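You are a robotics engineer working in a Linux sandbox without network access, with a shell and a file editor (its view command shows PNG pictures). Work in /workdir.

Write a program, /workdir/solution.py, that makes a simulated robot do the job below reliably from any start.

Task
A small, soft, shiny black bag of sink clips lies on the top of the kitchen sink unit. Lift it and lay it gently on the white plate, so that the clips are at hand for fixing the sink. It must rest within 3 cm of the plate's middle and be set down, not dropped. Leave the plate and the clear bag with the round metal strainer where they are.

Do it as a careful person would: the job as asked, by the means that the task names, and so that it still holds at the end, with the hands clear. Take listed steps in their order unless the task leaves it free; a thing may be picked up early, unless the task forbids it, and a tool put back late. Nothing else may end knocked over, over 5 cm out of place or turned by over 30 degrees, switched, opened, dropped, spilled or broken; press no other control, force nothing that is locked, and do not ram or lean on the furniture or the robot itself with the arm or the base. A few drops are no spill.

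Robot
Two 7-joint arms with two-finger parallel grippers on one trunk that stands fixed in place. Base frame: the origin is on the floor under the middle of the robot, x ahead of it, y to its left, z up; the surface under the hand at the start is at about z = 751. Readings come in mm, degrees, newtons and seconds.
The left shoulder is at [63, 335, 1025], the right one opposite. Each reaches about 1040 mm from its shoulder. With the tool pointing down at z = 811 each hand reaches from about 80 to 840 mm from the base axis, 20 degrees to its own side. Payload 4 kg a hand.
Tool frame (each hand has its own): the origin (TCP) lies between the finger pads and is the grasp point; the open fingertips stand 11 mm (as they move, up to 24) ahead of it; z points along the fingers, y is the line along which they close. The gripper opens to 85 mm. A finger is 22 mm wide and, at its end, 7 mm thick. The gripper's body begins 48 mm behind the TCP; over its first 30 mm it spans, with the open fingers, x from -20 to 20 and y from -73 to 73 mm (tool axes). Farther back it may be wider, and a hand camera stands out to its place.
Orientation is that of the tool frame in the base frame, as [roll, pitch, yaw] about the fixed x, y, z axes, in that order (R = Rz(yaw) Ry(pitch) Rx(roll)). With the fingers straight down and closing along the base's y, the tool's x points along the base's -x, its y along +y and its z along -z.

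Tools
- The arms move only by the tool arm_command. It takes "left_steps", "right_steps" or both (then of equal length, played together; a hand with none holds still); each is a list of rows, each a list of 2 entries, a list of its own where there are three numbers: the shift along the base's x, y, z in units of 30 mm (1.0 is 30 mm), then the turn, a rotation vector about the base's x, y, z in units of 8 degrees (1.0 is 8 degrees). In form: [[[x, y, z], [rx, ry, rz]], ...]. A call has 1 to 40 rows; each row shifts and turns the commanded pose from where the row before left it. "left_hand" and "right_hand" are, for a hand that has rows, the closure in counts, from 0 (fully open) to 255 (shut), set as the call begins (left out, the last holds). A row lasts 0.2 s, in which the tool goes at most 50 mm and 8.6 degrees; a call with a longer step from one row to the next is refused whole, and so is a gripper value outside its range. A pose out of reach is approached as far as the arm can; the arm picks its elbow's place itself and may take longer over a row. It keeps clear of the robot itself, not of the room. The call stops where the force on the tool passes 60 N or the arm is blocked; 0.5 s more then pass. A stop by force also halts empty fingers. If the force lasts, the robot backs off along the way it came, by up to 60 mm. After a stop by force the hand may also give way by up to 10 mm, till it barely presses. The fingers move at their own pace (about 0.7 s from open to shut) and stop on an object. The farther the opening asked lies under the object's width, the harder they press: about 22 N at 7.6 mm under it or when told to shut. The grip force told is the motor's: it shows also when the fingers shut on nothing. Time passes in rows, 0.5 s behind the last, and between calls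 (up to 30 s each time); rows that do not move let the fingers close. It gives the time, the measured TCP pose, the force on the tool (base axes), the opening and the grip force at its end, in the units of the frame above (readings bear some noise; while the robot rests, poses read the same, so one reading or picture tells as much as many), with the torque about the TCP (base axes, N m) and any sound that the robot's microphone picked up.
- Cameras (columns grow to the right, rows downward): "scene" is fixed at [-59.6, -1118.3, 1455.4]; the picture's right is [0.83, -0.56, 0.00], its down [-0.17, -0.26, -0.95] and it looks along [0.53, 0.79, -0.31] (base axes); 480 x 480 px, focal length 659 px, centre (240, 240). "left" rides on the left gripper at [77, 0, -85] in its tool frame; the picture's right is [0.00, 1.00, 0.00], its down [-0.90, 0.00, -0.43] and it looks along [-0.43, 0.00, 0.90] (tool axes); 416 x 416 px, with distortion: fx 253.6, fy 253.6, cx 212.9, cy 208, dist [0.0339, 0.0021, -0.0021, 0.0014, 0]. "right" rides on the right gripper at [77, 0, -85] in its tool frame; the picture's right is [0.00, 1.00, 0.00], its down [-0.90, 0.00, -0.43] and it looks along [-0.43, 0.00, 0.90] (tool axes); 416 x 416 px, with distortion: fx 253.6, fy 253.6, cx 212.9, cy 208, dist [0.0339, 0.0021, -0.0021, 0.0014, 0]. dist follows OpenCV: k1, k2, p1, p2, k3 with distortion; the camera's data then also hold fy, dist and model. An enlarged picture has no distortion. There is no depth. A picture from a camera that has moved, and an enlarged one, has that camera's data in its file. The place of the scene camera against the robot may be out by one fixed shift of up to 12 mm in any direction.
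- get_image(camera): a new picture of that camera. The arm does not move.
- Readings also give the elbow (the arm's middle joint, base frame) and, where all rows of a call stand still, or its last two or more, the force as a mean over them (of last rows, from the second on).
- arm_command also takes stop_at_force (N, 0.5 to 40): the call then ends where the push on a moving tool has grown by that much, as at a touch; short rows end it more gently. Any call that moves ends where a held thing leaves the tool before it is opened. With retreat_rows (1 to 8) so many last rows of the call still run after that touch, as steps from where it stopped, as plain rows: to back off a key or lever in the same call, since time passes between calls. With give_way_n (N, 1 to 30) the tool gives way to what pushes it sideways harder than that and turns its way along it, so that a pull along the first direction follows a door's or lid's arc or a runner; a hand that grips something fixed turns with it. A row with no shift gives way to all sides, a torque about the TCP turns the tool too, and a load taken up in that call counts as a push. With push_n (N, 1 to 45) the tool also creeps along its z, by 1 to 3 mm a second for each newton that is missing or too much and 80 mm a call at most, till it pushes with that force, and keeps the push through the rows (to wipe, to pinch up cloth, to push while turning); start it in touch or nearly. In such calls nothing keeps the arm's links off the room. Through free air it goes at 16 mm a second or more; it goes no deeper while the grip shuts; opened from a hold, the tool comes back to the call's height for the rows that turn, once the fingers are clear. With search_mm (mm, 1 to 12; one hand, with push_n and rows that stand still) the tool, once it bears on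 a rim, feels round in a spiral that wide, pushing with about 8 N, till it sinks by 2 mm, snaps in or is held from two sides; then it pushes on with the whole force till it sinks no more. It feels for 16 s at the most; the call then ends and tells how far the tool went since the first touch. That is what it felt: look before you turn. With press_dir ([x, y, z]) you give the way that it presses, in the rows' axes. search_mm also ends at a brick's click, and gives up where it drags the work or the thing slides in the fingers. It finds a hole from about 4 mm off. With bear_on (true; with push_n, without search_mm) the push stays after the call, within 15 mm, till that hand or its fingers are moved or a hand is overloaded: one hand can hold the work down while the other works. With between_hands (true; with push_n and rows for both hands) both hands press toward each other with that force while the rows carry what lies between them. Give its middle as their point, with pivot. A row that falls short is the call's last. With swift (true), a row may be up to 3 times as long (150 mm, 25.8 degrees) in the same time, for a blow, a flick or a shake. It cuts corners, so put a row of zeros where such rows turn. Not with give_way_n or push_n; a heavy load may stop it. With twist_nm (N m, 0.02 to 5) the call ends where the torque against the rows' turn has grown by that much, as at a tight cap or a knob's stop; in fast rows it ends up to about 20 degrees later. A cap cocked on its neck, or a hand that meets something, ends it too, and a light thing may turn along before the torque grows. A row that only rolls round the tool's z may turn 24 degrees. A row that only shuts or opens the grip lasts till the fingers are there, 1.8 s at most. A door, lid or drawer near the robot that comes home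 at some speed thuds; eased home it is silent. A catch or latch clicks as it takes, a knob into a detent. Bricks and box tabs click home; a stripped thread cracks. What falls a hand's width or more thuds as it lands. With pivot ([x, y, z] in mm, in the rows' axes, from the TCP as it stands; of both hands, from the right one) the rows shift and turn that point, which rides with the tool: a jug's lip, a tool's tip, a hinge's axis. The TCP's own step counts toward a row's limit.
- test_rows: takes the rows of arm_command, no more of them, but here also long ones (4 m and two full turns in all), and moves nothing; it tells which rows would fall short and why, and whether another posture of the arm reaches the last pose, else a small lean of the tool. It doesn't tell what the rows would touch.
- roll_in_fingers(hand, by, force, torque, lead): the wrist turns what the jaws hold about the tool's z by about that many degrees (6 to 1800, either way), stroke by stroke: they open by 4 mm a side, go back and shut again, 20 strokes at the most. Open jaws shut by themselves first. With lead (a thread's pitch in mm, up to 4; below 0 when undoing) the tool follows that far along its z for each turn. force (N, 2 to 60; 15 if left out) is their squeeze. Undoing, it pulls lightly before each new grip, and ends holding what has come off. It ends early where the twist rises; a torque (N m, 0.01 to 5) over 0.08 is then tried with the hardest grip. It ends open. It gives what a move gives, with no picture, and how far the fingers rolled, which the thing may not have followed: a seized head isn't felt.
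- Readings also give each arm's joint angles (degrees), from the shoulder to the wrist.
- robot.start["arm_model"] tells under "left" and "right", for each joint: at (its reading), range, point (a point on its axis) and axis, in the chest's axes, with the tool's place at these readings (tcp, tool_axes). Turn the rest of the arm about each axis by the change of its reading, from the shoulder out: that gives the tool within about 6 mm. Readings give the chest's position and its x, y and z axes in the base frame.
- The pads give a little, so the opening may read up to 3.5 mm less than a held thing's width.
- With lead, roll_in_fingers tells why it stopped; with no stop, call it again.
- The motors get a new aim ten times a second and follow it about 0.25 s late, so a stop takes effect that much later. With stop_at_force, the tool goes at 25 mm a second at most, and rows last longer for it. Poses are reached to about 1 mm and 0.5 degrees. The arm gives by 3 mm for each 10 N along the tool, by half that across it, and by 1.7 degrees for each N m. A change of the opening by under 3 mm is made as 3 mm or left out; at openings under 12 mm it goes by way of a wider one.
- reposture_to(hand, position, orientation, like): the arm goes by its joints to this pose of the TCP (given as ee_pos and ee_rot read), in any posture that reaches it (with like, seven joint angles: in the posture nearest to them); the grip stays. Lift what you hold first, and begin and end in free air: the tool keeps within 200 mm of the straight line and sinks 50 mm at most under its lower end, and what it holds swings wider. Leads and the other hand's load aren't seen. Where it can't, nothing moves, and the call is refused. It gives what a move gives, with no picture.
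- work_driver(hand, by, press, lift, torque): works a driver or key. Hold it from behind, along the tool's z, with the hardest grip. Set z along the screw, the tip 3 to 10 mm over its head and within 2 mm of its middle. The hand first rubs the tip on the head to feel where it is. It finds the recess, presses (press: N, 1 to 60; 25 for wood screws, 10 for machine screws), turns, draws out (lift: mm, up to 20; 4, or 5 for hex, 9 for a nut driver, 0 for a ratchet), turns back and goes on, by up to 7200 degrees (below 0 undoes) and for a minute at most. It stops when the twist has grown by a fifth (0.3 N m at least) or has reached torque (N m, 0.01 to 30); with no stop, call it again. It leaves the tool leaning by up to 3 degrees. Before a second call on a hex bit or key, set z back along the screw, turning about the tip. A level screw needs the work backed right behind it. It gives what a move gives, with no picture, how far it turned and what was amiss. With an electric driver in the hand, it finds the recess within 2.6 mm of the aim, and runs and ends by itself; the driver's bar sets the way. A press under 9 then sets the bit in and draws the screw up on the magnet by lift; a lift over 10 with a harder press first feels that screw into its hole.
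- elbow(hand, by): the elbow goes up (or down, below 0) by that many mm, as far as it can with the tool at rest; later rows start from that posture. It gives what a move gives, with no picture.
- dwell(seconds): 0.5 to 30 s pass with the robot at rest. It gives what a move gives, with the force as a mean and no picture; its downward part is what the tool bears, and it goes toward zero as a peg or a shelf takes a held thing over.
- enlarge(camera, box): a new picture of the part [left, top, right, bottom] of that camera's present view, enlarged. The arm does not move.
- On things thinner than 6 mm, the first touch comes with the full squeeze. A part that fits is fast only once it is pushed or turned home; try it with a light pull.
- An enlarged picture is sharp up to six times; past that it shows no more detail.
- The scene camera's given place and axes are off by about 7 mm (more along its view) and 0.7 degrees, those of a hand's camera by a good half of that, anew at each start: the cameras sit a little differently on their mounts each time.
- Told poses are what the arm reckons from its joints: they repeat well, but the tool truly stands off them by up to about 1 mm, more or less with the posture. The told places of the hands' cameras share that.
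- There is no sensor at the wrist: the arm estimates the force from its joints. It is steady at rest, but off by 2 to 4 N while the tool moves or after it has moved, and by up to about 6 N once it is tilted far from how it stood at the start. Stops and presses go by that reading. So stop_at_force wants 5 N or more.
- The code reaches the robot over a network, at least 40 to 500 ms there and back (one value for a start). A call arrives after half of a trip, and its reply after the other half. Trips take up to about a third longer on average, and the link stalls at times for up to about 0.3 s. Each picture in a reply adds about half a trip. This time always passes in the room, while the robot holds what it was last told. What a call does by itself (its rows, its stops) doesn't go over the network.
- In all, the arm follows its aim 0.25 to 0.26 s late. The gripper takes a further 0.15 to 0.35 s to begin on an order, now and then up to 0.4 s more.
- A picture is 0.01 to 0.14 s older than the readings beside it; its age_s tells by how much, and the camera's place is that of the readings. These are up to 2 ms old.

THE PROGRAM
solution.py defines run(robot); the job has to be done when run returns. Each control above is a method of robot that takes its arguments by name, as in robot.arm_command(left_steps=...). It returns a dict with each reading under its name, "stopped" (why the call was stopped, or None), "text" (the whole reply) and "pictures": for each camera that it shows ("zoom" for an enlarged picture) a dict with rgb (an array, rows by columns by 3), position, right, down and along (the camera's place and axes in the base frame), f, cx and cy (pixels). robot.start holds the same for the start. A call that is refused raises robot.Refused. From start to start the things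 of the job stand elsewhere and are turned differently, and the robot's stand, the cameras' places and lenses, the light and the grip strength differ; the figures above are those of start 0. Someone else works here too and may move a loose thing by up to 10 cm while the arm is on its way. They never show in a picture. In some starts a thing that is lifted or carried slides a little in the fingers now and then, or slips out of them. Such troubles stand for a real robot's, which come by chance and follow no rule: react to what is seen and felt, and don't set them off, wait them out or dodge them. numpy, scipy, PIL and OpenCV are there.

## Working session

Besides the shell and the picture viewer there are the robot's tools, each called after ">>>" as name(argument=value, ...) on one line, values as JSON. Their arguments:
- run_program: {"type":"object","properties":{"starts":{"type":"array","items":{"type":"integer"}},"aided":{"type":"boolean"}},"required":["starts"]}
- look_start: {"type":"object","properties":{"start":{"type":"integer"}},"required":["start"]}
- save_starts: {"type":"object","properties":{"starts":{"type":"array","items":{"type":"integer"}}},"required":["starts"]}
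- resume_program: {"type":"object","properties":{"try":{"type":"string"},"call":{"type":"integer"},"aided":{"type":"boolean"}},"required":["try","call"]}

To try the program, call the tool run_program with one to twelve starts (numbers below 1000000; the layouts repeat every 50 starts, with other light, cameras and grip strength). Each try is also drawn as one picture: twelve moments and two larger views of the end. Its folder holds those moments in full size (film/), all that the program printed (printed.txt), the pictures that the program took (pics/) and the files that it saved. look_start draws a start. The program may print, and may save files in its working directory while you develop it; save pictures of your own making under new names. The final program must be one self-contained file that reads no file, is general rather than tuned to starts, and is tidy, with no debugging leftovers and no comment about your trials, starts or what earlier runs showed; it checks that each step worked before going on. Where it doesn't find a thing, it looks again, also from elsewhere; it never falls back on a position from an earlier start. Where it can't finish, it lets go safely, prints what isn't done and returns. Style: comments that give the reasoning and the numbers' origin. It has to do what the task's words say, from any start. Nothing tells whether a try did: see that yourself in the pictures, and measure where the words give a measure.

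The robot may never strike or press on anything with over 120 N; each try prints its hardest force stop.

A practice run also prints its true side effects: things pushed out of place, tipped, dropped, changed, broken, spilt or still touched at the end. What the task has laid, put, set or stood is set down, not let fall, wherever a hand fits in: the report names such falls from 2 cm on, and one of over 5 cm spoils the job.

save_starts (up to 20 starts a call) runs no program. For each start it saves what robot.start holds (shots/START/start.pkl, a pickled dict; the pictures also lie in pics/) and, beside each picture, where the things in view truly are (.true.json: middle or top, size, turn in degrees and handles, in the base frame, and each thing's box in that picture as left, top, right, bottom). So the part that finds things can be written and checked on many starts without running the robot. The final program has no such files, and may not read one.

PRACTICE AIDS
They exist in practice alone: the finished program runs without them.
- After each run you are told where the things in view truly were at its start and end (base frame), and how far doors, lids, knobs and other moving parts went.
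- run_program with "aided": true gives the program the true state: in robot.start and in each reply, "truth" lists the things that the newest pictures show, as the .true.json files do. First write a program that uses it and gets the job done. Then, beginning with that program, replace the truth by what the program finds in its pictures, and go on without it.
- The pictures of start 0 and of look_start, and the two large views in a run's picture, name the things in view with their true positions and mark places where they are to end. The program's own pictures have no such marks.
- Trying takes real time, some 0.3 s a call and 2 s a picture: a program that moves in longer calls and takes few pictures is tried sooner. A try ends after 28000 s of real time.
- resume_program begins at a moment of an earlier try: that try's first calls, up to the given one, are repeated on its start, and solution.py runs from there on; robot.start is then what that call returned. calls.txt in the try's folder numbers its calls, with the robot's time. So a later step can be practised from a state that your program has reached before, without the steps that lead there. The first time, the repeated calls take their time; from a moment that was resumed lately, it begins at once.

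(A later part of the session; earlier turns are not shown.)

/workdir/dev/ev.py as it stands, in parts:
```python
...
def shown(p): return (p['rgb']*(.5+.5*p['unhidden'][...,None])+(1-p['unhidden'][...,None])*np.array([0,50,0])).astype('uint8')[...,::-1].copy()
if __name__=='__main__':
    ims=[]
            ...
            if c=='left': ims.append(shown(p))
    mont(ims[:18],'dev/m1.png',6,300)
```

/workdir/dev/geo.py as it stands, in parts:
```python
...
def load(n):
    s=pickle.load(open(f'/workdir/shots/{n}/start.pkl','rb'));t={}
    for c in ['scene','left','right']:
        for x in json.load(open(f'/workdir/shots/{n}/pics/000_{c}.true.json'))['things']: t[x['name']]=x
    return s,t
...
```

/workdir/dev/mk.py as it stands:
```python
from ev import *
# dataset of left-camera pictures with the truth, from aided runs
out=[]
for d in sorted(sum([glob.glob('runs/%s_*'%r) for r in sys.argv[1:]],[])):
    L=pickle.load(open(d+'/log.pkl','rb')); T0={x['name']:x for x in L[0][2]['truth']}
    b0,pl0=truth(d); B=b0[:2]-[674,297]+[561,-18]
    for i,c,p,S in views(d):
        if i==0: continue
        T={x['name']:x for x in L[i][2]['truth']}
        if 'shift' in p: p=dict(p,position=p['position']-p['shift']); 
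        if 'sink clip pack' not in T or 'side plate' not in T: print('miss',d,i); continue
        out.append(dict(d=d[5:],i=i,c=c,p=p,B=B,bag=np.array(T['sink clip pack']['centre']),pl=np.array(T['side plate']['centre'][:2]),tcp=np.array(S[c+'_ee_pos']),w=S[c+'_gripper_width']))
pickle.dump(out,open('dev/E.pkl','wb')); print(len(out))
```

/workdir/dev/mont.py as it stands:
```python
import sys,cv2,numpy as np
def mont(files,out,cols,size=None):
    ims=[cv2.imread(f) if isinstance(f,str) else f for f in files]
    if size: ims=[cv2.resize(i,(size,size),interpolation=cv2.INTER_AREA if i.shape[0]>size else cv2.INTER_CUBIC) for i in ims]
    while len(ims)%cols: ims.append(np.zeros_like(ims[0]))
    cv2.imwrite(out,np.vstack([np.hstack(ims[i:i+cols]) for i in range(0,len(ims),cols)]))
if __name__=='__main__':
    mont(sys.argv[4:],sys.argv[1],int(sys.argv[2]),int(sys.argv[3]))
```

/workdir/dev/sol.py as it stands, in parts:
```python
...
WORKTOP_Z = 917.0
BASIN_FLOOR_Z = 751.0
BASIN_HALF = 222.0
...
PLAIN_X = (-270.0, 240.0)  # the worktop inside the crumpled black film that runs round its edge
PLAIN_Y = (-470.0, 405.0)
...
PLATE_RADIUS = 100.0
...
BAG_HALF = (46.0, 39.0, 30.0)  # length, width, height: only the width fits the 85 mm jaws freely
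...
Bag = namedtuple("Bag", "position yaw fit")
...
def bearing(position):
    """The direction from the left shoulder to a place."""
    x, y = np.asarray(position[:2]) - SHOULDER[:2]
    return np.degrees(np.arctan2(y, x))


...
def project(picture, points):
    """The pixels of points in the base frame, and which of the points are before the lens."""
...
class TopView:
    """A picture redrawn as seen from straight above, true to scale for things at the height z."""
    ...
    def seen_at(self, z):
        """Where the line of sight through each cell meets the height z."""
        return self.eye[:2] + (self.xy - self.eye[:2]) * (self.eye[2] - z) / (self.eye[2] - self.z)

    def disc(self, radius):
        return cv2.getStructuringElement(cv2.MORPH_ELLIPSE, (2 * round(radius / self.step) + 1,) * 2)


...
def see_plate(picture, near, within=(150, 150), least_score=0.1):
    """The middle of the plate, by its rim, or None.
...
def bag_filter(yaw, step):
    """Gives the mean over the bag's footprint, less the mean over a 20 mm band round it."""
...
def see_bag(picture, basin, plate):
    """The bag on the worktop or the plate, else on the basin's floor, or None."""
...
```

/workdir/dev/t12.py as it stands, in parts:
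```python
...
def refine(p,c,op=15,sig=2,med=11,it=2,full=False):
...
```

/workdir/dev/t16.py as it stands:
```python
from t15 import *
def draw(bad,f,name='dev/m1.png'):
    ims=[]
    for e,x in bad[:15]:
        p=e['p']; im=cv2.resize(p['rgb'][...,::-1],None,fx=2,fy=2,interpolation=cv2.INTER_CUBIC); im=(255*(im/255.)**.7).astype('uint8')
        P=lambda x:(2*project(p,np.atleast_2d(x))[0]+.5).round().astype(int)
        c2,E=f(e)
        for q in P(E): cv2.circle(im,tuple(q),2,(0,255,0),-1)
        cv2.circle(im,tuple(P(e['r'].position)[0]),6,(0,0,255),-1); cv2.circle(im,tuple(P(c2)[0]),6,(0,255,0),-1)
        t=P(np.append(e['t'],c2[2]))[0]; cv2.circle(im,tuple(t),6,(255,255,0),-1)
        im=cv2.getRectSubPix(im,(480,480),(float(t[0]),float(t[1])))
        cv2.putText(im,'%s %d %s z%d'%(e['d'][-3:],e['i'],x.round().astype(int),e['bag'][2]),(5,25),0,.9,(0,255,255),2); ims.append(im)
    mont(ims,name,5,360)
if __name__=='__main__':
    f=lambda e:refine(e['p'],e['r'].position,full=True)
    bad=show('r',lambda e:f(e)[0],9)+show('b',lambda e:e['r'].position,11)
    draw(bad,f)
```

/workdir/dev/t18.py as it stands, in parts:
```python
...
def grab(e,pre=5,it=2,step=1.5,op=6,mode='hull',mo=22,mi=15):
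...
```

```bash
cd /workdir; python dev/mk.py 013 014 015 016 017 018 | tail -3; cat > dev/t19.py <<'EOF'
from ev import *
import sol
E=[e for e in pickle.load(open('dev/E.pkl','rb')) if e['c']=='left' and e['w']>70]
seen=set(); G=[]
for e in E:
    k=(e['d'],tuple(e['tcp']))
    if k in seen: continue
    seen.add(k); G.append(e)
    p=e['p']; a=np.radians(np.arange(0,360,30)); pts=e['bag']+np.r_[np.c_[35*np.cos(a),35*np.sin(a),0*a],np.c_[15*np.cos(a),15*np.sin(a),0*a]]
    px,ok=project(p,pts); q=px.round().astype(int); ins=ok&(q>=0).all(1)&(q<416).all(1); q=q.clip(0,415)
    vis=ins&(p['unhidden'][q[:,1],q[:,0]]>0)
    if e['bag'][2]<850:
        eye=p['position']
        if eye[2]>917:
            at=eye[:2]+(pts[:,:2]-eye[:2])*(eye[2]-917)/(eye[2]-pts[0,2]); vis&=abs(at-e['B']).max(1)<222
    e['vis']=vis.mean()
pickle.dump(G,open('dev/G.pkl','wb')); print(len(G))
EOF
python dev/t19.py
cat > dev/t20.py <<'EOF'
from ev import *
import sol,collections
from multiprocessing import Pool
G=pickle.load(open('dev/G.pkl','rb'))
def one(i): e=G[i]; return sol.see_bag(e['p'],e['B'],e['pl'])
def evaluate(one,draw=True):
    with Pool() as P: R=P.map(one,range(len(G)))
    C=collections.Counter(); ims=[]; err=collections.defaultdict(list)
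    for e,r in zip(G,R):
        where='basin' if e['bag'][2]<850 else 'top'; near=np.linalg.norm(e['tcp']-e['bag'])<125
        v='full' if e['vis']>.85 else 'part' if e['vis']>.3 else 'no'
        res='miss' if r is None else 'hit' if np.linalg.norm(r.position-e['bag'])<45 else 'FALSE'
        C[where,v,res]+=1
        if res=='hit' and near: err[where].append(np.linalg.norm((r.position-e['bag'])[:2]))
        if res=='FALSE' or (res=='miss' and v=='full'):
            p=e['p']; im=(255*(p['rgb'][...,::-1]/255.)**.6).astype('uint8').copy()
            cv2.circle(im,tuple(project(p,e['bag'][None])[0][0].round().astype(int).clip(-999,999).tolist()),5,(255,255,0),-1)
            if r: cv2.circle(im,tuple(project(p,r.position[None])[0][0].round().astype(int).tolist()),5,(0,0,255),-1)
            cv2.putText(im,'%s %d %s %s'%(e['d'][-3:],e['i'],res,'%.2f'%r.fit if r else ''),(5,25),0,.8,(0,255,255),2); ims.append(im)
    print(sorted(C.items())); print({k:np.percentile(v,[50,90,100]).round() for k,v in err.items()})
    if draw and ims: mont(ims[:35],'dev/m1.png',7,270)
if __name__=='__main__': evaluate(one)
EOF
nproc; time python dev/t20.py
```

```text
677
443
2
[(('basin', 'full', 'FALSE'), 6), (('basin', 'full', 'hit'), 117), (('basin', 'full', 'miss'), 1), (('basin', 'no', 'FALSE'), 7), (('basin', 'no', 'hit'), 2), (('basin', 'no', 'miss'), 88), (('basin', 'part', 'FALSE'), 1), (('basin', 'part', 'hit'), 16), (('top', 'full', 'hit'), 205)]
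{'top': array([ 6., 11., 23.]), 'basin': array([ 6., 14., 18.])}
real	1m8.968s
user	2m13.128s
sys	0m2.728s
```

View /workdir/dev/m1.png

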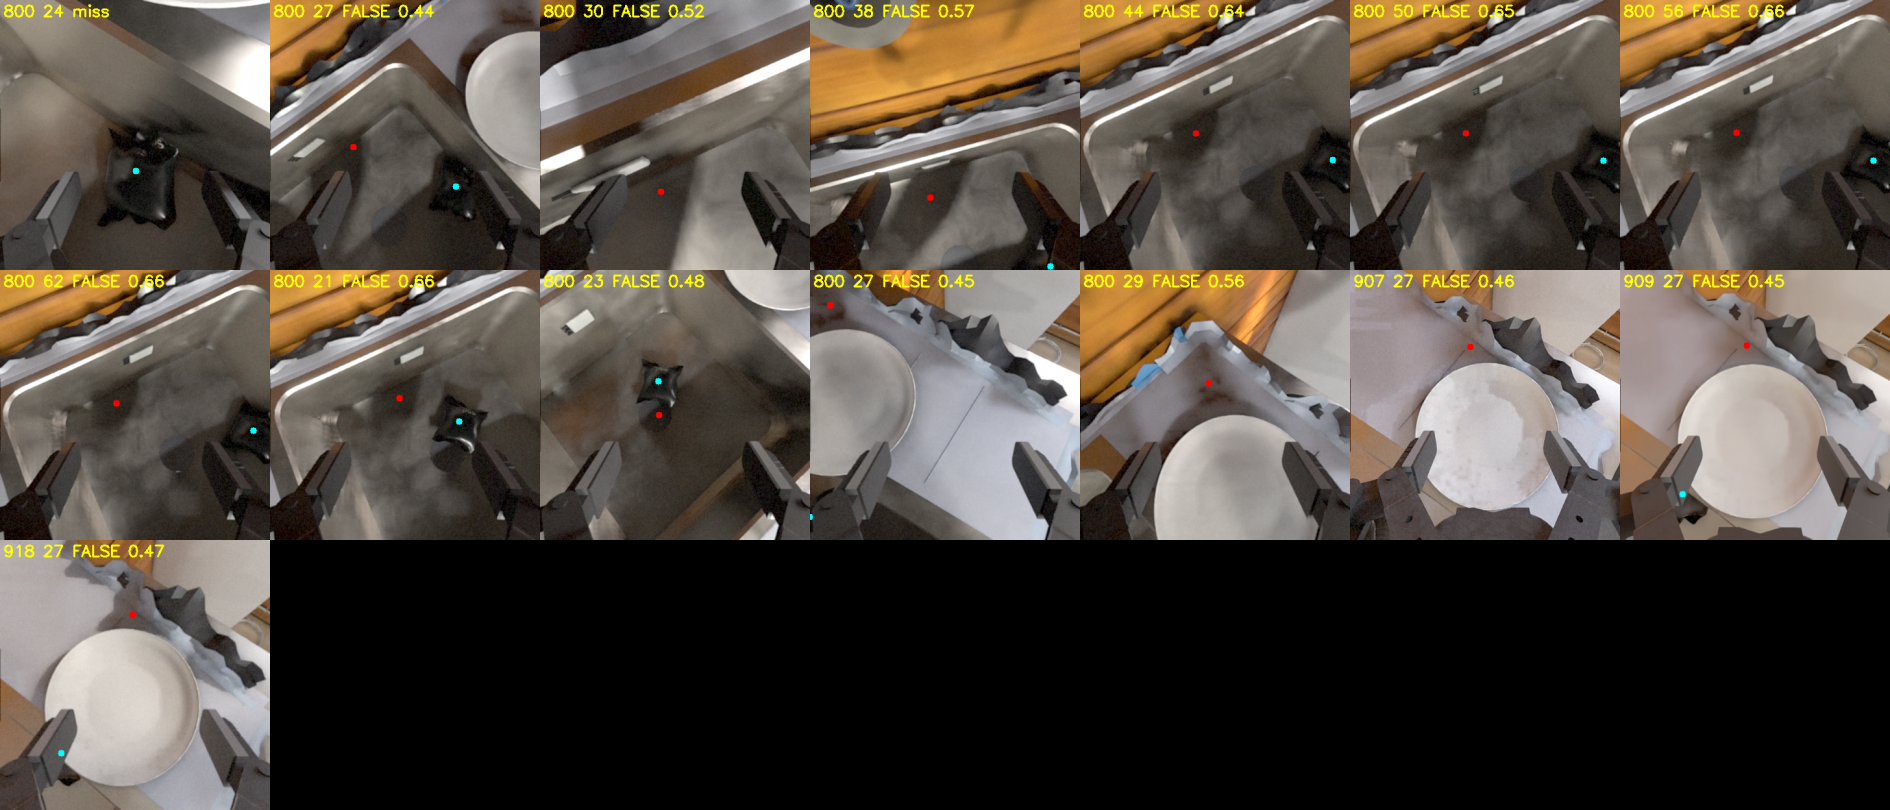

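```bash
cd /workdir; cat > dev/t21.py <<'EOF'
from ev import *
import sol,collections,itertools,time,os
cv2.setNumThreads(1)
from multiprocessing import Pool
G=pickle.load(open('dev/G.pkl','rb'))
def layers(picture,basin,plate,step=4):
    def off_basin(xy): return abs(xy - basin).max(axis=-1) - BASIN_HALF
    view = TopView(picture, WORKTOP_Z + BAG_HALF[2], basin, (380, 600),step)
    behind = view.seen_at(WORKTOP_Z)
    x, y = np.moveaxis(behind - basin, -1, 0)
    plain = (off_basin(behind) > 3) & (PLAIN_X[0] < x) & (x < PLAIN_X[1]) & (PLAIN_Y[0] < y) & (y < PLAIN_Y[1])
    plain |= np.linalg.norm(behind - plate, axis=-1) < PLATE_RADIUS
    yield view,plain,off_basin(view.xy) > -20
    view = TopView(picture, BASIN_FLOOR_Z + BAG_HALF[2], basin, (300, 300),step)
    plain = (off_basin(view.seen_at(BASIN_FLOOR_Z)) < -12) & (off_basin(view.seen_at(WORKTOP_Z)) < -7)
    yield view,plain,off_basin(view.xy) < -20
LY=[list(layers(e['p'],e['B'],e['pl'])) for e in G]
def score(view,plain,allowed,off=5,rb=28,rr=62,lo=.15,w=.45,neg=0,cap=.5,unk=.3,gl=0,q='mean',glw=.4):
    plain=plain&view.valid
    raw=np.log(view.rgb[...,1]+off); raw=cv2.GaussianBlur(raw,(0,0),.6); shade=cv2.morphologyEx(raw,cv2.MORPH_OPEN,view.disc(8))
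    k=view.disc(rb).astype('float32'); k/=k.sum(); v=view.valid.astype('float32')
    cover=cv2.filter2D(v,-1,k); body=cv2.filter2D(shade*v,-1,k)/np.maximum(cover,.01)
    pc=cv2.filter2D(plain.astype('float32'),-1,k)
    st=np.dstack([cv2.GaussianBlur(shade,(0,0),4/view.step),np.where(plain,1,cap),v]).astype('float32'); tot=0
    for a in np.radians(np.arange(0,360,22.5)):
        s=np.roll(st,(round(rr*np.cos(a)/view.step),round(rr*np.sin(a)/view.step)),(0,1))
        tot=tot+np.where(s[...,2]>0,np.minimum(np.maximum((s[...,0]-body-lo)/w,neg),s[...,1]),unk)
    sc=tot/16*allowed*(cover>.6)*(pc>.25)
    if gl:
        g=cv2.dilate((raw-shade)*v,view.disc(30)); sc=sc*(1-gl+gl*np.clip(g/glw,0,1))
    return sc
def run(kw):
    T=[];F=[]
    for e,L in zip(G,LY):
        t=f=0
        for view,plain,allowed in L:
            if not (plain&view.valid).any(): continue
            sc=score(view,plain,allowed,**kw); d=np.linalg.norm(view.xy-e['bag'][:2],axis=-1)
            if abs(view.z-e['bag'][2])<60: t=sc[d<25].max(); f=max(f,sc[d>70].max())
            else: f=max(f,sc.max())
        T.append(t);F.append(f)
    return np.array(T),np.array(F)
vis=np.array([e['vis'] for e in G])
def rep(kw):
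    T,F=run(kw); full=vis>.85
    return f"{kw} true {np.percentile(T[full],[0,1,5,50]).round(2)} false {np.percentile(F,[50,95,99,100]).round(2)} beaten {(F>T)[full].sum()}"
if __name__=='__main__':
    K=[{},dict(neg=-1),dict(lo=.3),dict(lo=0,w=.5),dict(rb=22),dict(rb=33),dict(rr=56),dict(rr=70),dict(off=2),dict(gl=.5),dict(gl=.5,neg=-1),dict(cap=.8),dict(unk=.5),dict(w=.25)]
    with Pool(2) as P:
        for s in P.imap(rep,K): print(s,flush=True)
EOF
time python dev/t21.py
```

```text
{} true [0.5  0.54 0.73 0.94] false [0.53 0.75 0.78 0.9 ] beaten 8
{'neg': -1} true [0.46 0.48 0.63 0.93] false [0.41 0.71 0.74 0.9 ] beaten 8
{'lo': 0.3} true [0.47 0.5  0.7  0.9 ] false [0.41 0.73 0.75 0.82] beaten 8
{'lo': 0, 'w': 0.5} true [0.53 0.59 0.77 0.96] false [0.6  0.75 0.83 0.94] beaten 8
{'rb': 22} true [0.49 0.54 0.74 0.94] false [0.55 0.75 0.79 0.94] beaten 7
{'rb': 33} true [0.51 0.54 0.73 0.93] false [0.51 0.75 0.77 0.85] beaten 8
{'rr': 56} true [0.47 0.51 0.69 0.89] false [0.53 0.75 0.77 0.85] beaten 10
{'rr': 70} true [0.5  0.6  0.74 0.94] false [0.52 0.74 0.81 0.89] beaten 6
{'off': 2} true [0.53 0.59 0.75 0.94] false [0.56 0.75 0.82 0.92] beaten 7
{'gl': 0.5} true [0.5  0.53 0.72 0.94] false [0.5  0.75 0.77 0.81] beaten 8
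{'gl': 0.5, 'neg': -1} true [0.46 0.48 0.63 0.93] false [0.38 0.7  0.73 0.8 ] beaten 6
{'cap': 0.8} true [0.53 0.56 0.75 0.94] false [0.56 0.85 0.86 0.9 ] beaten 8
{'unk': 0.5} true [0.58 0.6  0.74 0.94] false [0.57 0.75 0.81 0.9 ] beaten 9
{'w': 0.25} true [0.53 0.58 0.77 0.96] false [0.61 0.77 0.84 0.94] beaten 9
real	1m1.428s
user	1m51.696s
sys	0m1.726s
```

```bash
cd /workdir; cat > dev/t22.py <<'EOF'
from t21 import *
def detail(kw,score=score,nf=21):
    rows=[]
    for e,L in zip(G,LY):
        t=0; f=(0,None)
        for view,plain,allowed in L:
            if not (plain&view.valid).any(): continue
            sc=score(view,plain,allowed,**kw); d=np.linalg.norm(view.xy-e['bag'][:2],axis=-1)
            if abs(view.z-e['bag'][2])<60: t=sc[d<25].max(); sc=sc*(d>70)
            if sc.max()>f[0]: f=(sc.max(),np.append(view.xy[np.unravel_index(sc.argmax(),sc.shape)],view.z))
        rows.append((t,f,e))
    sel=sorted([r for r in rows if r[2]['vis']>.85],key=lambda r:r[0]-r[1][0])[:14]+sorted([r for r in rows if r[2]['vis']<.3],key=lambda r:-r[1][0])[:nf]
    ims=[]
    for t,f,e in sel:
        p=e['p']; im=(255*(p['rgb'][...,::-1]/255.)**.6).astype('uint8').copy()
        cv2.circle(im,tuple(project(p,e['bag'][None])[0][0].round().astype(int).clip(-999,999).tolist()),5,(255,255,0),-1)
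        if f[1] is not None: cv2.circle(im,tuple(project(p,f[1][None])[0][0].round().astype(int).tolist()),5,(0,0,255),-1)
        cv2.putText(im,'%s %d t%.2f f%.2f z%d'%(e['d'][-3:],e['i'],t,f[0],f[1][2] if f[1] is not None else 0),(5,25),0,.8,(0,255,255),2); ims.append(im)
    mont(ims[:35],'dev/m1.png',7,270)
if __name__=='__main__': detail(dict(neg=-1,gl=.5))
EOF
python dev/t22.py
```

```text
(no output)
```

View /workdir/dev/m1.png

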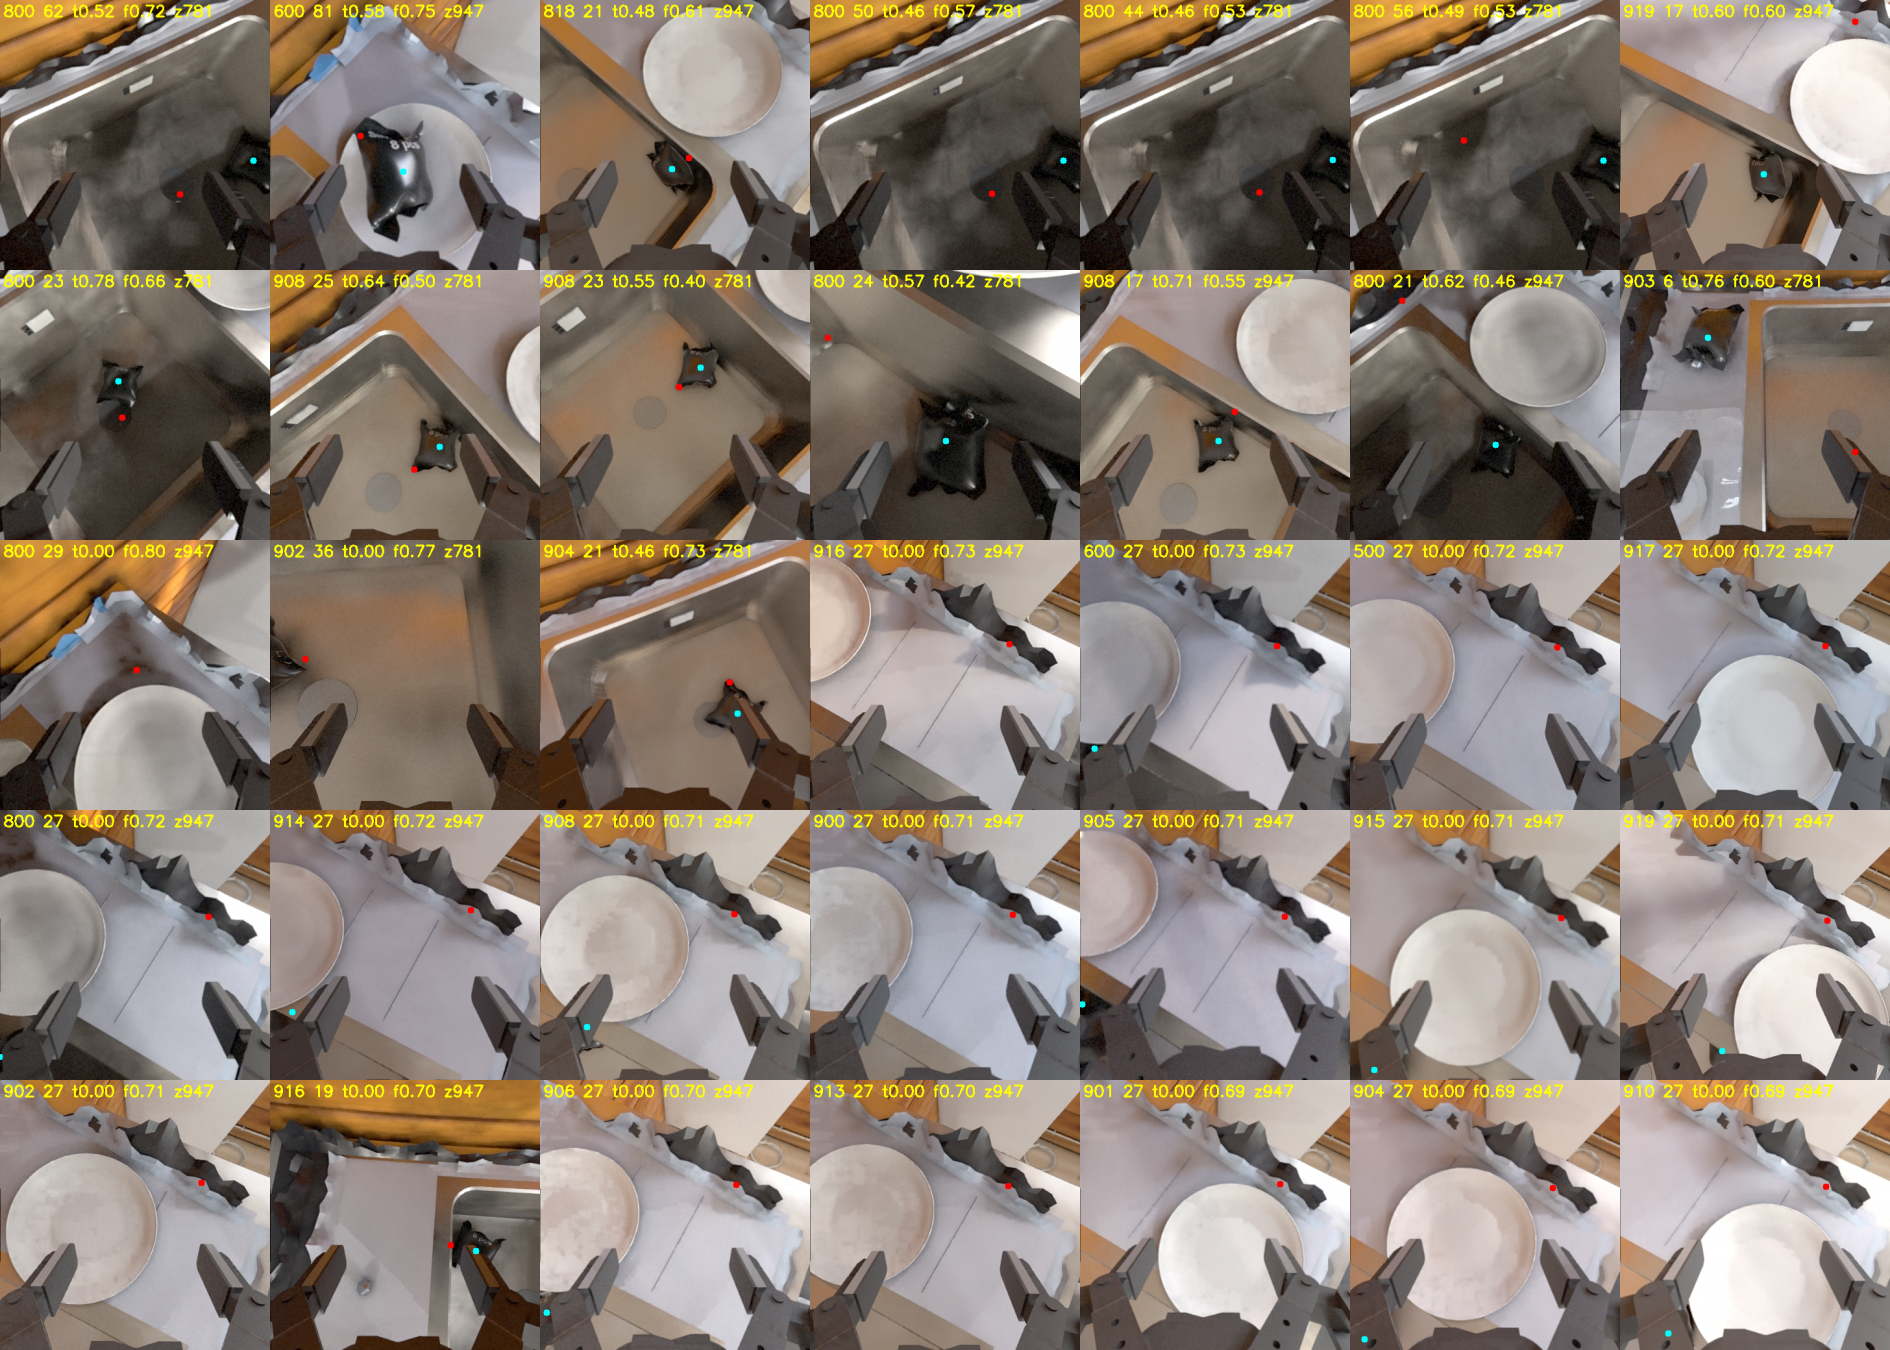

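```bash
cd /workdir; cat > dev/t23.py <<'EOF'
from t21 import *
from t22 import detail
FIL=[bag_filter(y,4) for y in range(-90,90,15)]
def score2(view,plain,allowed,off=10,levels=(.35,),gl=0,g0=.15,glw=.3,gr=30,pct=65,w=.4):
    plain=plain&view.valid
    if plain.sum()*view.step**2<12000: return np.zeros(plain.shape)
    raw=cv2.GaussianBlur(np.log(view.rgb[...,1]+off),(0,0),.6); shade=cv2.morphologyEx(raw,cv2.MORPH_OPEN,view.disc(8))
    best=0
    for lv in levels:
        dark=np.clip((np.percentile(shade[plain],pct)-shade-lv)/w,0,1)
        dark=np.where(plain,dark,np.where(view.valid,np.minimum(dark,.5),.4)).astype('float32')
        for f in FIL: best=np.maximum(best,cv2.filter2D(dark,-1,f))
    if gl:
        g=cv2.dilate((raw-shade)*view.valid,view.disc(gr)); best=best*(1-gl+gl*np.clip((g-g0)/glw,0,1))
    return best*allowed
def run(kw):
    T=[];F=[]
    for e,L in zip(G,LY):
        t=f=0
        for view,plain,allowed in L:
            sc=score2(view,plain,allowed,**kw); d=np.linalg.norm(view.xy-e['bag'][:2],axis=-1)
            if abs(view.z-e['bag'][2])<60: t=sc[d<25].max(); f=max(f,sc[d>70].max())
            else: f=max(f,sc.max())
        T.append(t);F.append(f)
    return np.array(T),np.array(F)
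def rep(kw):
    T,F=run(kw); full=vis>.85
    return f"{kw} true {np.sort(T[full])[:8].round(2)} {np.percentile(T[full],[5,50]).round(2)} false {np.sort(F)[::-1][:20:2].round(2)} beaten {(F>T)[full].sum()}"
if __name__=='__main__':
    K=[{},dict(off=4),dict(levels=(.35,.75)),dict(gl=.5),dict(gl=.5,off=4),dict(gl=.5,off=4,levels=(.35,.75)),dict(gl=.5,off=4,gr=40),dict(gl=.5,off=4,g0=.3)]
    with Pool(2) as P:
        for s in P.imap(rep,K): print(s,flush=True)
EOF
time python dev/t23.py
```

```text
{} true [0.36 0.41 0.43 0.44 0.44 0.44 0.48 0.48] [0.56 0.74] false [0.66 0.66 0.64 0.55 0.46 0.46 0.46 0.45 0.43 0.39] beaten 6
{'off': 4} true [0.36 0.42 0.42 0.42 0.43 0.44 0.45 0.48] [0.55 0.73] false [0.67 0.65 0.63 0.57 0.55 0.5  0.46 0.45 0.45 0.43] beaten 7
{'levels': (0.35, 0.75)} true [0.41 0.44 0.46 0.47 0.48 0.48 0.51 0.52] [0.58 0.75] false [0.66 0.66 0.64 0.55 0.46 0.46 0.46 0.45 0.43 0.39] beaten 6
{'gl': 0.5} true [0.35 0.36 0.37 0.38 0.39 0.41 0.48 0.48] [0.56 0.74] false [0.51 0.47 0.46 0.43 0.39 0.38 0.37 0.36 0.35 0.35] beaten 1
{'gl': 0.5, 'off': 4} true [0.36 0.42 0.42 0.42 0.43 0.44 0.45 0.48] [0.55 0.72] false [0.54 0.49 0.45 0.45 0.44 0.42 0.41 0.4  0.38 0.38] beaten 3
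{'gl': 0.5, 'off': 4, 'levels': (0.35, 0.75)} true [0.43 0.49 0.49 0.49 0.49 0.5  0.5  0.53] [0.6  0.75] false [0.54 0.49 0.46 0.45 0.44 0.42 0.41 0.4  0.38 0.38] beaten 1
{'gl': 0.5, 'off': 4, 'gr': 40} true [0.36 0.42 0.42 0.42 0.43 0.44 0.45 0.48] [0.55 0.73] false [0.55 0.53 0.52 0.49 0.45 0.45 0.44 0.42 0.4  0.39] beaten 4
{'gl': 0.5, 'off': 4, 'g0': 0.3} true [0.35 0.36 0.37 0.38 0.4  0.44 0.45 0.47] [0.54 0.72] false [0.53 0.49 0.45 0.45 0.39 0.38 0.37 0.37 0.36 0.35] beaten 1
real	1m29.081s
user	2m45.128s
sys	0m1.629s
```

```bash
cd /workdir; cat > dev/t24.py <<'EOF'
from t23 import *
if __name__=='__main__':
    L2=(.35,.75)
    K=[dict(gl=.5,levels=L2),dict(gl=.5,off=7,levels=L2,g0=.25),dict(gl=.5,off=4,levels=L2,g0=.3),dict(gl=1,off=4,levels=L2,g0=.2,gr=25),dict(gl=1,off=7,levels=L2,g0=.1,glw=.4),dict(gl=.5,off=7,levels=L2,g0=.2,gr=22)]
    with Pool(2) as P:
        for s in P.imap(rep,K): print(s,flush=True)
    detail(K[1],score2,14)
EOF
time python dev/t24.py
```

```text
{'gl': 0.5, 'levels': (0.35, 0.75)} true [0.37 0.41 0.42 0.43 0.43 0.48 0.48 0.5 ] [0.56 0.75] false [0.51 0.47 0.46 0.43 0.39 0.38 0.38 0.37 0.35 0.35] beaten 1
{'gl': 0.5, 'off': 7, 'levels': (0.35, 0.75), 'g0': 0.25} true [0.39 0.42 0.43 0.44 0.46 0.46 0.47 0.49] [0.57 0.74] false [0.52 0.46 0.46 0.44 0.39 0.38 0.37 0.36 0.36 0.35] beaten 1
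{'gl': 0.5, 'off': 4, 'levels': (0.35, 0.75), 'g0': 0.3} true [0.43 0.43 0.44 0.46 0.48 0.48 0.49 0.5 ] [0.59 0.74] false [0.53 0.49 0.46 0.45 0.39 0.38 0.37 0.37 0.36 0.35] beaten 1
{'gl': 1, 'off': 4, 'levels': (0.35, 0.75), 'g0': 0.2, 'gr': 25} true [0.21 0.43 0.44 0.45 0.48 0.48 0.49 0.49] [0.55 0.72] false [0.53 0.48 0.45 0.44 0.4  0.38 0.37 0.36 0.35 0.34] beaten 1
{'gl': 1, 'off': 7, 'levels': (0.35, 0.75), 'g0': 0.1, 'glw': 0.4} true [0.4  0.44 0.44 0.45 0.46 0.47 0.5  0.5 ] [0.57 0.75] false [0.53 0.48 0.46 0.44 0.39 0.39 0.38 0.37 0.36 0.36] beaten 1
{'gl': 0.5, 'off': 7, 'levels': (0.35, 0.75), 'g0': 0.2, 'gr': 22} true [0.4  0.4  0.43 0.43 0.43 0.45 0.46 0.46] [0.54 0.71] false [0.51 0.46 0.45 0.44 0.38 0.38 0.36 0.35 0.35 0.34] beaten 1
real	2m9.760s
user	3m38.879s
sys	0m1.391s
```

View /workdir/dev/m1.png

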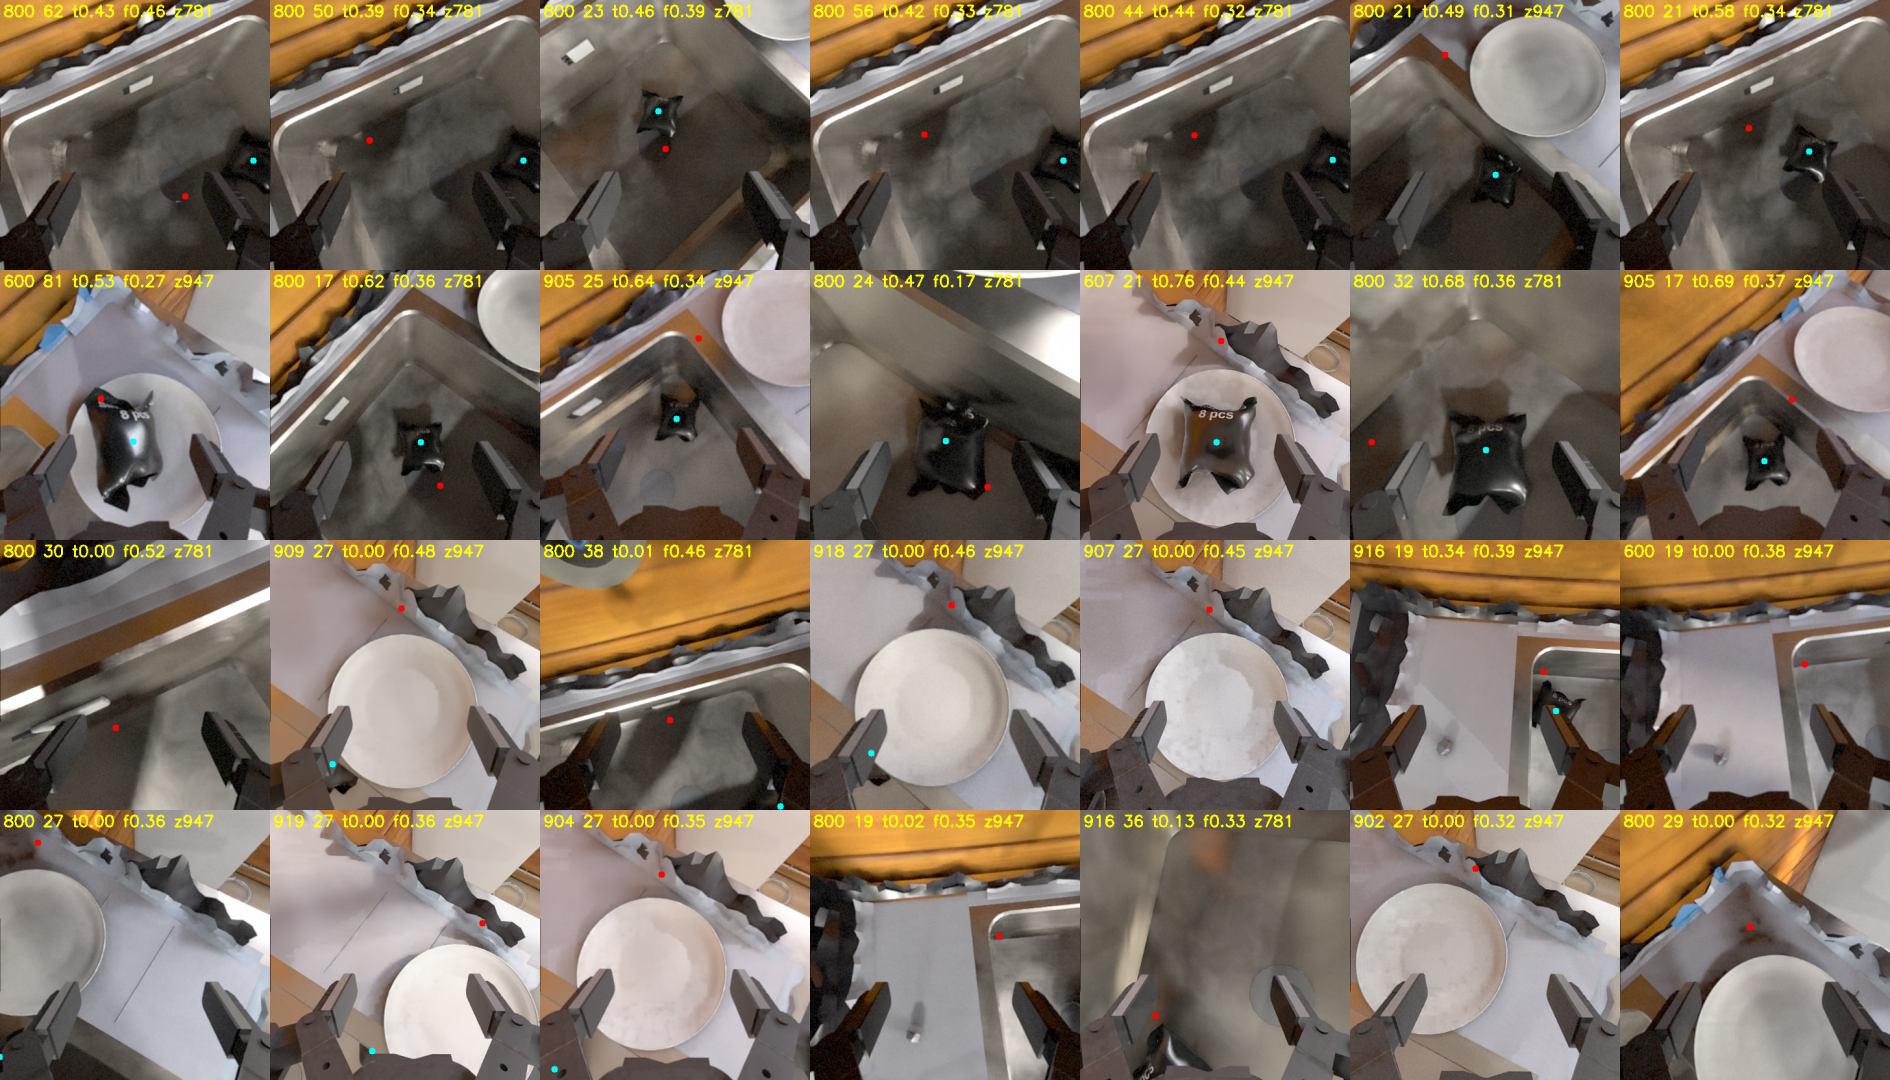

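```bash
cd /workdir; cp dev/sol.py dev/sol_v1.py; cat > dev/t25.py <<'EOF'
from ev import *
import sol,collections,os
cv2.setNumThreads(1)
from multiprocessing import Pool
from t12 import refine
import t18
np.set_printoptions(suppress=True,precision=1,linewidth=220,floatmode='fixed',sign=' ')
def fit_bag(view, plain, allowed):
    plain = plain & view.valid
    if plain.sum() * view.step ** 2 < 12000: return None
    light = cv2.GaussianBlur(np.log(view.rgb[..., 1] + 5), (0, 0), 1.0)
    shade = cv2.morphologyEx(light, cv2.MORPH_OPEN, view.disc(8))
    weight = allowed * np.clip(cv2.dilate((light - shade) * plain, view.disc(30)) / 0.55, 0.5, 1)
    out=[]
    for depth in (0.35,0.75):
        dark = np.clip((np.percentile(shade[plain], 65) - shade - depth) / 0.4, 0, 1)
        dark = np.where(plain, dark, np.where(view.valid, np.minimum(dark, 0.5), 0.4)).astype(np.float32)
        yaws = range(-90, 90, 10)
        fits = np.array([cv2.filter2D(dark, -1, bag_filter(yaw, view.step)) * weight for yaw in yaws])
        turn, *cell = np.unravel_index(np.argmax(fits), fits.shape)
        body = cv2.morphologyEx(dark, cv2.MORPH_OPEN, view.disc(15)) > 0.6
        body &= np.linalg.norm(view.xy - view.xy[tuple(cell)], axis=-1) < 80
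        if fits.max() >= 0.42 and body.any():
            out.append(Bag(np.r_[view.xy[body].mean(axis=0), view.z,view.xy[tuple(cell)],depth], yaws[turn], fits.max()))
    return max(out,key=lambda b:b.fit,default=None)
sol.fit_bag=fit_bag
G=pickle.load(open('dev/G.pkl','rb'))
def one(i):
    e=G[i]; r=sol.see_bag(e['p'],e['B'],e['pl']); off=0
    if np.linalg.norm(e['bag'][:2]-e['pl'])<60:
        m=see_plate(e['p'],e['pl']); off=m-e['pl'] if m is not None else 0
    return r,off
if __name__=='__main__':
    with Pool(2) as P: R=P.map(one,range(len(G)))
    F=[]; C=collections.Counter()
    for e,(r,off) in zip(G,R):
        v='full' if e['vis']>.85 else 'part' if e['vis']>.3 else 'no'
        res='miss' if r is None else 'hit' if np.linalg.norm(r.position[:3]-e['bag'])<45 else 'FALSE'; C[v,res]+=1
        if res=='FALSE' or res=='miss' and v=='full': print(e['d'],e['i'],v,res,r and round(r.fit,2))
        if res=='hit':
            near=np.linalg.norm(e['tcp']-e['bag'])<125; onpl=np.linalg.norm(e['bag'][:2]-e['pl'])<60
            tag='far' if not near else 'up' if onpl else 'basin' if e['bag'][2]<850 else 'hover' if e['i']<10 else 'odd'
            F.append(dict(e,r=Bag(r.position[:3],r.yaw,r.fit),cell=np.r_[r.position[3:5],r.position[2]],depth=r.position[5],tag=tag,t=e['bag'][:2]+off))
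    print(sorted(C.items()),collections.Counter((e['tag'],e['depth']) for e in F)); pickle.dump(F,open('dev/F.pkl','wb'))
EOF
touch dev/F.pkl; time python dev/t25.py
cat > dev/t26.py <<'EOF'
from t18 import *
for e in F:
    e['c']=e['r'].position; e['f']=refine(e['p'],e['c']); e['g']=grab(e,pre=0,op=3,it=1,mode='mean')[0]; e['h']=grab(e,pre=3,op=3,it=1,mode='mean')[0]
def show(name,f):
    res={}
    for e in F:
        h=np.radians(bearing(e['bag'])); M=np.array([[np.cos(h),np.sin(h)],[-np.sin(h),np.cos(h)]])
        res.setdefault(e['tag'],[]).append(M@(f(e)[:2]-e['t']))
    print('%-8s'%name,*[f'{k} {np.mean(v,0)}{np.std(v,0)} {np.percentile(np.linalg.norm(v,axis=1),90):.0f}/{np.linalg.norm(v,axis=1).max():.0f} |' for k,v in sorted(res.items()) if k!='far'])
for k in ('c','cell','f','g','h'): show(k,lambda e:e[k])
for a,b in (('c','f'),('c','g'),('c','h'),('cell','g'),('cell','f'),('f','g'),('c','cell')): show(a+'+'+b,lambda e:(e[a]+e[b])/2)
show('med',lambda e:np.median([e['c'],e['f'],e['g']],0))
EOF
python dev/t26.py
```

```text
016_start800 38 no FALSE 0.45
016_start800 50 full miss None
016_start800 56 full miss None
016_start800 62 full FALSE 0.47
017_start907 27 no FALSE 0.46
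017_start909 27 no FALSE 0.48
018_start918 27 no FALSE 0.45
018_start919 23 full miss None
[(('full', 'FALSE'), 1), (('full', 'hit'), 325), (('full', 'miss'), 3), (('no', 'FALSE'), 4), (('no', 'hit'), 2), (('no', 'miss'), 91), (('part', 'hit'), 16), (('part', 'miss'), 1)] Counter({('far', np.float64(0.35)): 118, ('hover', np.float64(0.35)): 68, ('far', np.float64(0.75)): 60, ('up', np.float64(0.75)): 42, ('basin', np.float64(0.35)): 22, ('up', np.float64(0.35)): 14, ('basin', np.float64(0.75)): 12, ('hover', np.float64(0.75)): 4, ('odd', np.float64(0.35)): 2, ('odd', np.float64(0.75)): 1})
c        basin [-0.8 -1.6][ 6.4  5.9] 16/19 | hover [ 1.5  0.9][ 3.2  3.7] 7/10 | odd [ 3.3 -1.1][ 1.5  2.6] 5/6 | up [-2.0  5.3][ 3.2  4.6] 12/17 |
cell     basin [ 0.5 -1.9][ 8.4  4.6] 16/26 | hover [-0.0 -1.2][ 2.9  3.5] 8/8 | odd [-1.3  0.8][ 2.0  1.3] 3/3 | up [-1.8  3.0][ 2.5  3.8] 8/18 |
f        basin [-2.2 -1.4][ 5.8  4.0] 11/22 | hover [-2.3 -0.6][ 3.2  3.1] 8/13 | odd [-3.2 -1.4][ 2.4  2.5] 6/6 | up [-4.1 -1.3][ 3.0  4.5] 10/17 |
g        basin [-1.4 -2.2][ 5.6  5.6] 13/20 | hover [-3.8 -3.1][ 3.1  3.2] 10/15 | odd [-0.8 -4.2][ 4.1  1.5] 7/7 | up [-1.2 -0.5][ 3.1  3.2] 8/11 |
h        basin [-0.9 -2.1][ 6.0  5.8] 15/23 | hover [-3.9 -3.6][ 3.2  3.2] 10/15 | odd [-0.9 -2.5][ 3.0  2.0] 5/5 | up [-0.9 -1.7][ 3.2  4.5] 8/15 |
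c+f      basin [-1.5 -1.5][ 5.5  4.5] 10/20 | hover [-0.4  0.2][ 3.1  3.3] 7/10 | odd [ 0.0 -1.2][ 0.7  2.5] 4/5 | up [-3.1  2.0][ 2.8  4.4] 11/15 |
c+g      basin [-1.1 -1.9][ 5.6  5.6] 14/19 | hover [-1.1 -1.1][ 3.0  3.3] 7/11 | odd [ 1.2 -2.7][ 1.7  2.0] 5/5 | up [-1.6  2.4][ 2.9  3.7] 9/14 |
c+h      basin [-0.9 -1.9][ 6.0  5.7] 14/21 | hover [-1.2 -1.3][ 3.1  3.3] 7/11 | odd [ 1.2 -1.8][ 1.1  2.3] 4/5 | up [-1.5  1.8][ 2.9  4.3] 10/14 |
cell+g   basin [-0.4 -2.1][ 6.4  4.9] 14/20 | hover [-1.9 -2.1][ 2.9  3.3] 8/11 | odd [-1.1 -1.7][ 3.0  1.4] 4/5 | up [-1.5  1.2][ 2.5  2.8] 7/12 |
cell+f   basin [-0.8 -1.7][ 6.1  3.9] 12/21 | hover [-1.2 -0.9][ 2.9  3.2] 7/10 | odd [-2.3 -0.3][ 1.4  1.8] 4/4 | up [-3.0  0.8][ 2.5  3.7] 7/18 |
f+g      basin [-1.8 -1.8][ 5.3  4.4] 11/21 | hover [-3.0 -1.8][ 3.1  3.1] 8/14 | odd [-2.0 -2.8][ 2.5  2.0] 6/6 | up [-2.7 -0.9][ 2.8  3.6] 9/12 |
c+cell   basin [-0.1 -1.8][ 7.1  4.9] 15/20 | hover [ 0.7 -0.1][ 3.0  3.4] 7/9 | odd [ 1.0 -0.1][ 1.1  1.9] 3/3 | up [-1.9  4.2][ 2.4  3.6] 9/15 |
med      basin [-1.6 -1.6][ 5.1  5.4] 12/20 | hover [-2.3 -0.8][ 3.1  3.2] 8/13 | odd [-0.8 -1.4][ 3.0  2.4] 5/5 | up [-2.6  0.9][ 2.9  3.5] 9/12 |
real	1m7.390s
user	2m9.640s
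sys	0m2.551s
```

```bash
cd /workdir; cat >> dev/t26.py <<'EOF'
for name,f in (('cell',lambda e:e['cell']),('cell+g',lambda e:(e['cell']+e['g'])/2)):
    print(name)
    for tag in ('up','basin'):
        print(sorted([(round(np.linalg.norm(f(e)[:2]-e['t'])),e['d'][-3:],e['i'],float(e['depth'])) for e in F if e['tag']==tag])[::-1][:8])
bad=[(e,e['cell'][:2]-e['t']) for e in F if e['tag']!='far' and np.linalg.norm(e['cell'][:2]-e['t'])>10]
for e,_ in bad: e['r']=e['r']._replace(position=e['cell'])
draw(bad,lambda e:grab(e,pre=0,op=3,it=1,mode='mean'))
EOF
python dev/t26.py | tail -6
```

```text
cell
[(18, '608', 21, 0.35), (13, '814', 37, 0.35), (11, '666', 21, 0.75), (9, '611', 21, 0.75), (9, '601', 21, 0.75), (8, '612', 21, 0.75), (8, '600', 21, 0.75), (7, '655', 21, 0.35)]
[(26, '814', 24, 0.35), (23, '800', 24, 0.75), (20, '903', 36, 0.35), (16, '900', 36, 0.35), (16, '608', 32, 0.35), (12, '908', 32, 0.35), (10, '907', 36, 0.35), (10, '903', 32, 0.35)]
cell+g
[(12, '608', 21, 0.35), (8, '666', 21, 0.75), (8, '611', 21, 0.75), (8, '601', 21, 0.75), (7, '650', 21, 0.75), (7, '614', 28, 0.75), (7, '600', 81, 0.35), (7, '600', 64, 0.35)]
[(20, '903', 36, 0.35), (18, '800', 24, 0.75), (15, '814', 24, 0.35), (15, '608', 32, 0.35), (14, '900', 36, 0.35), (13, '907', 36, 0.35), (11, '919', 32, 0.35), (9, '908', 32, 0.35)]
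```

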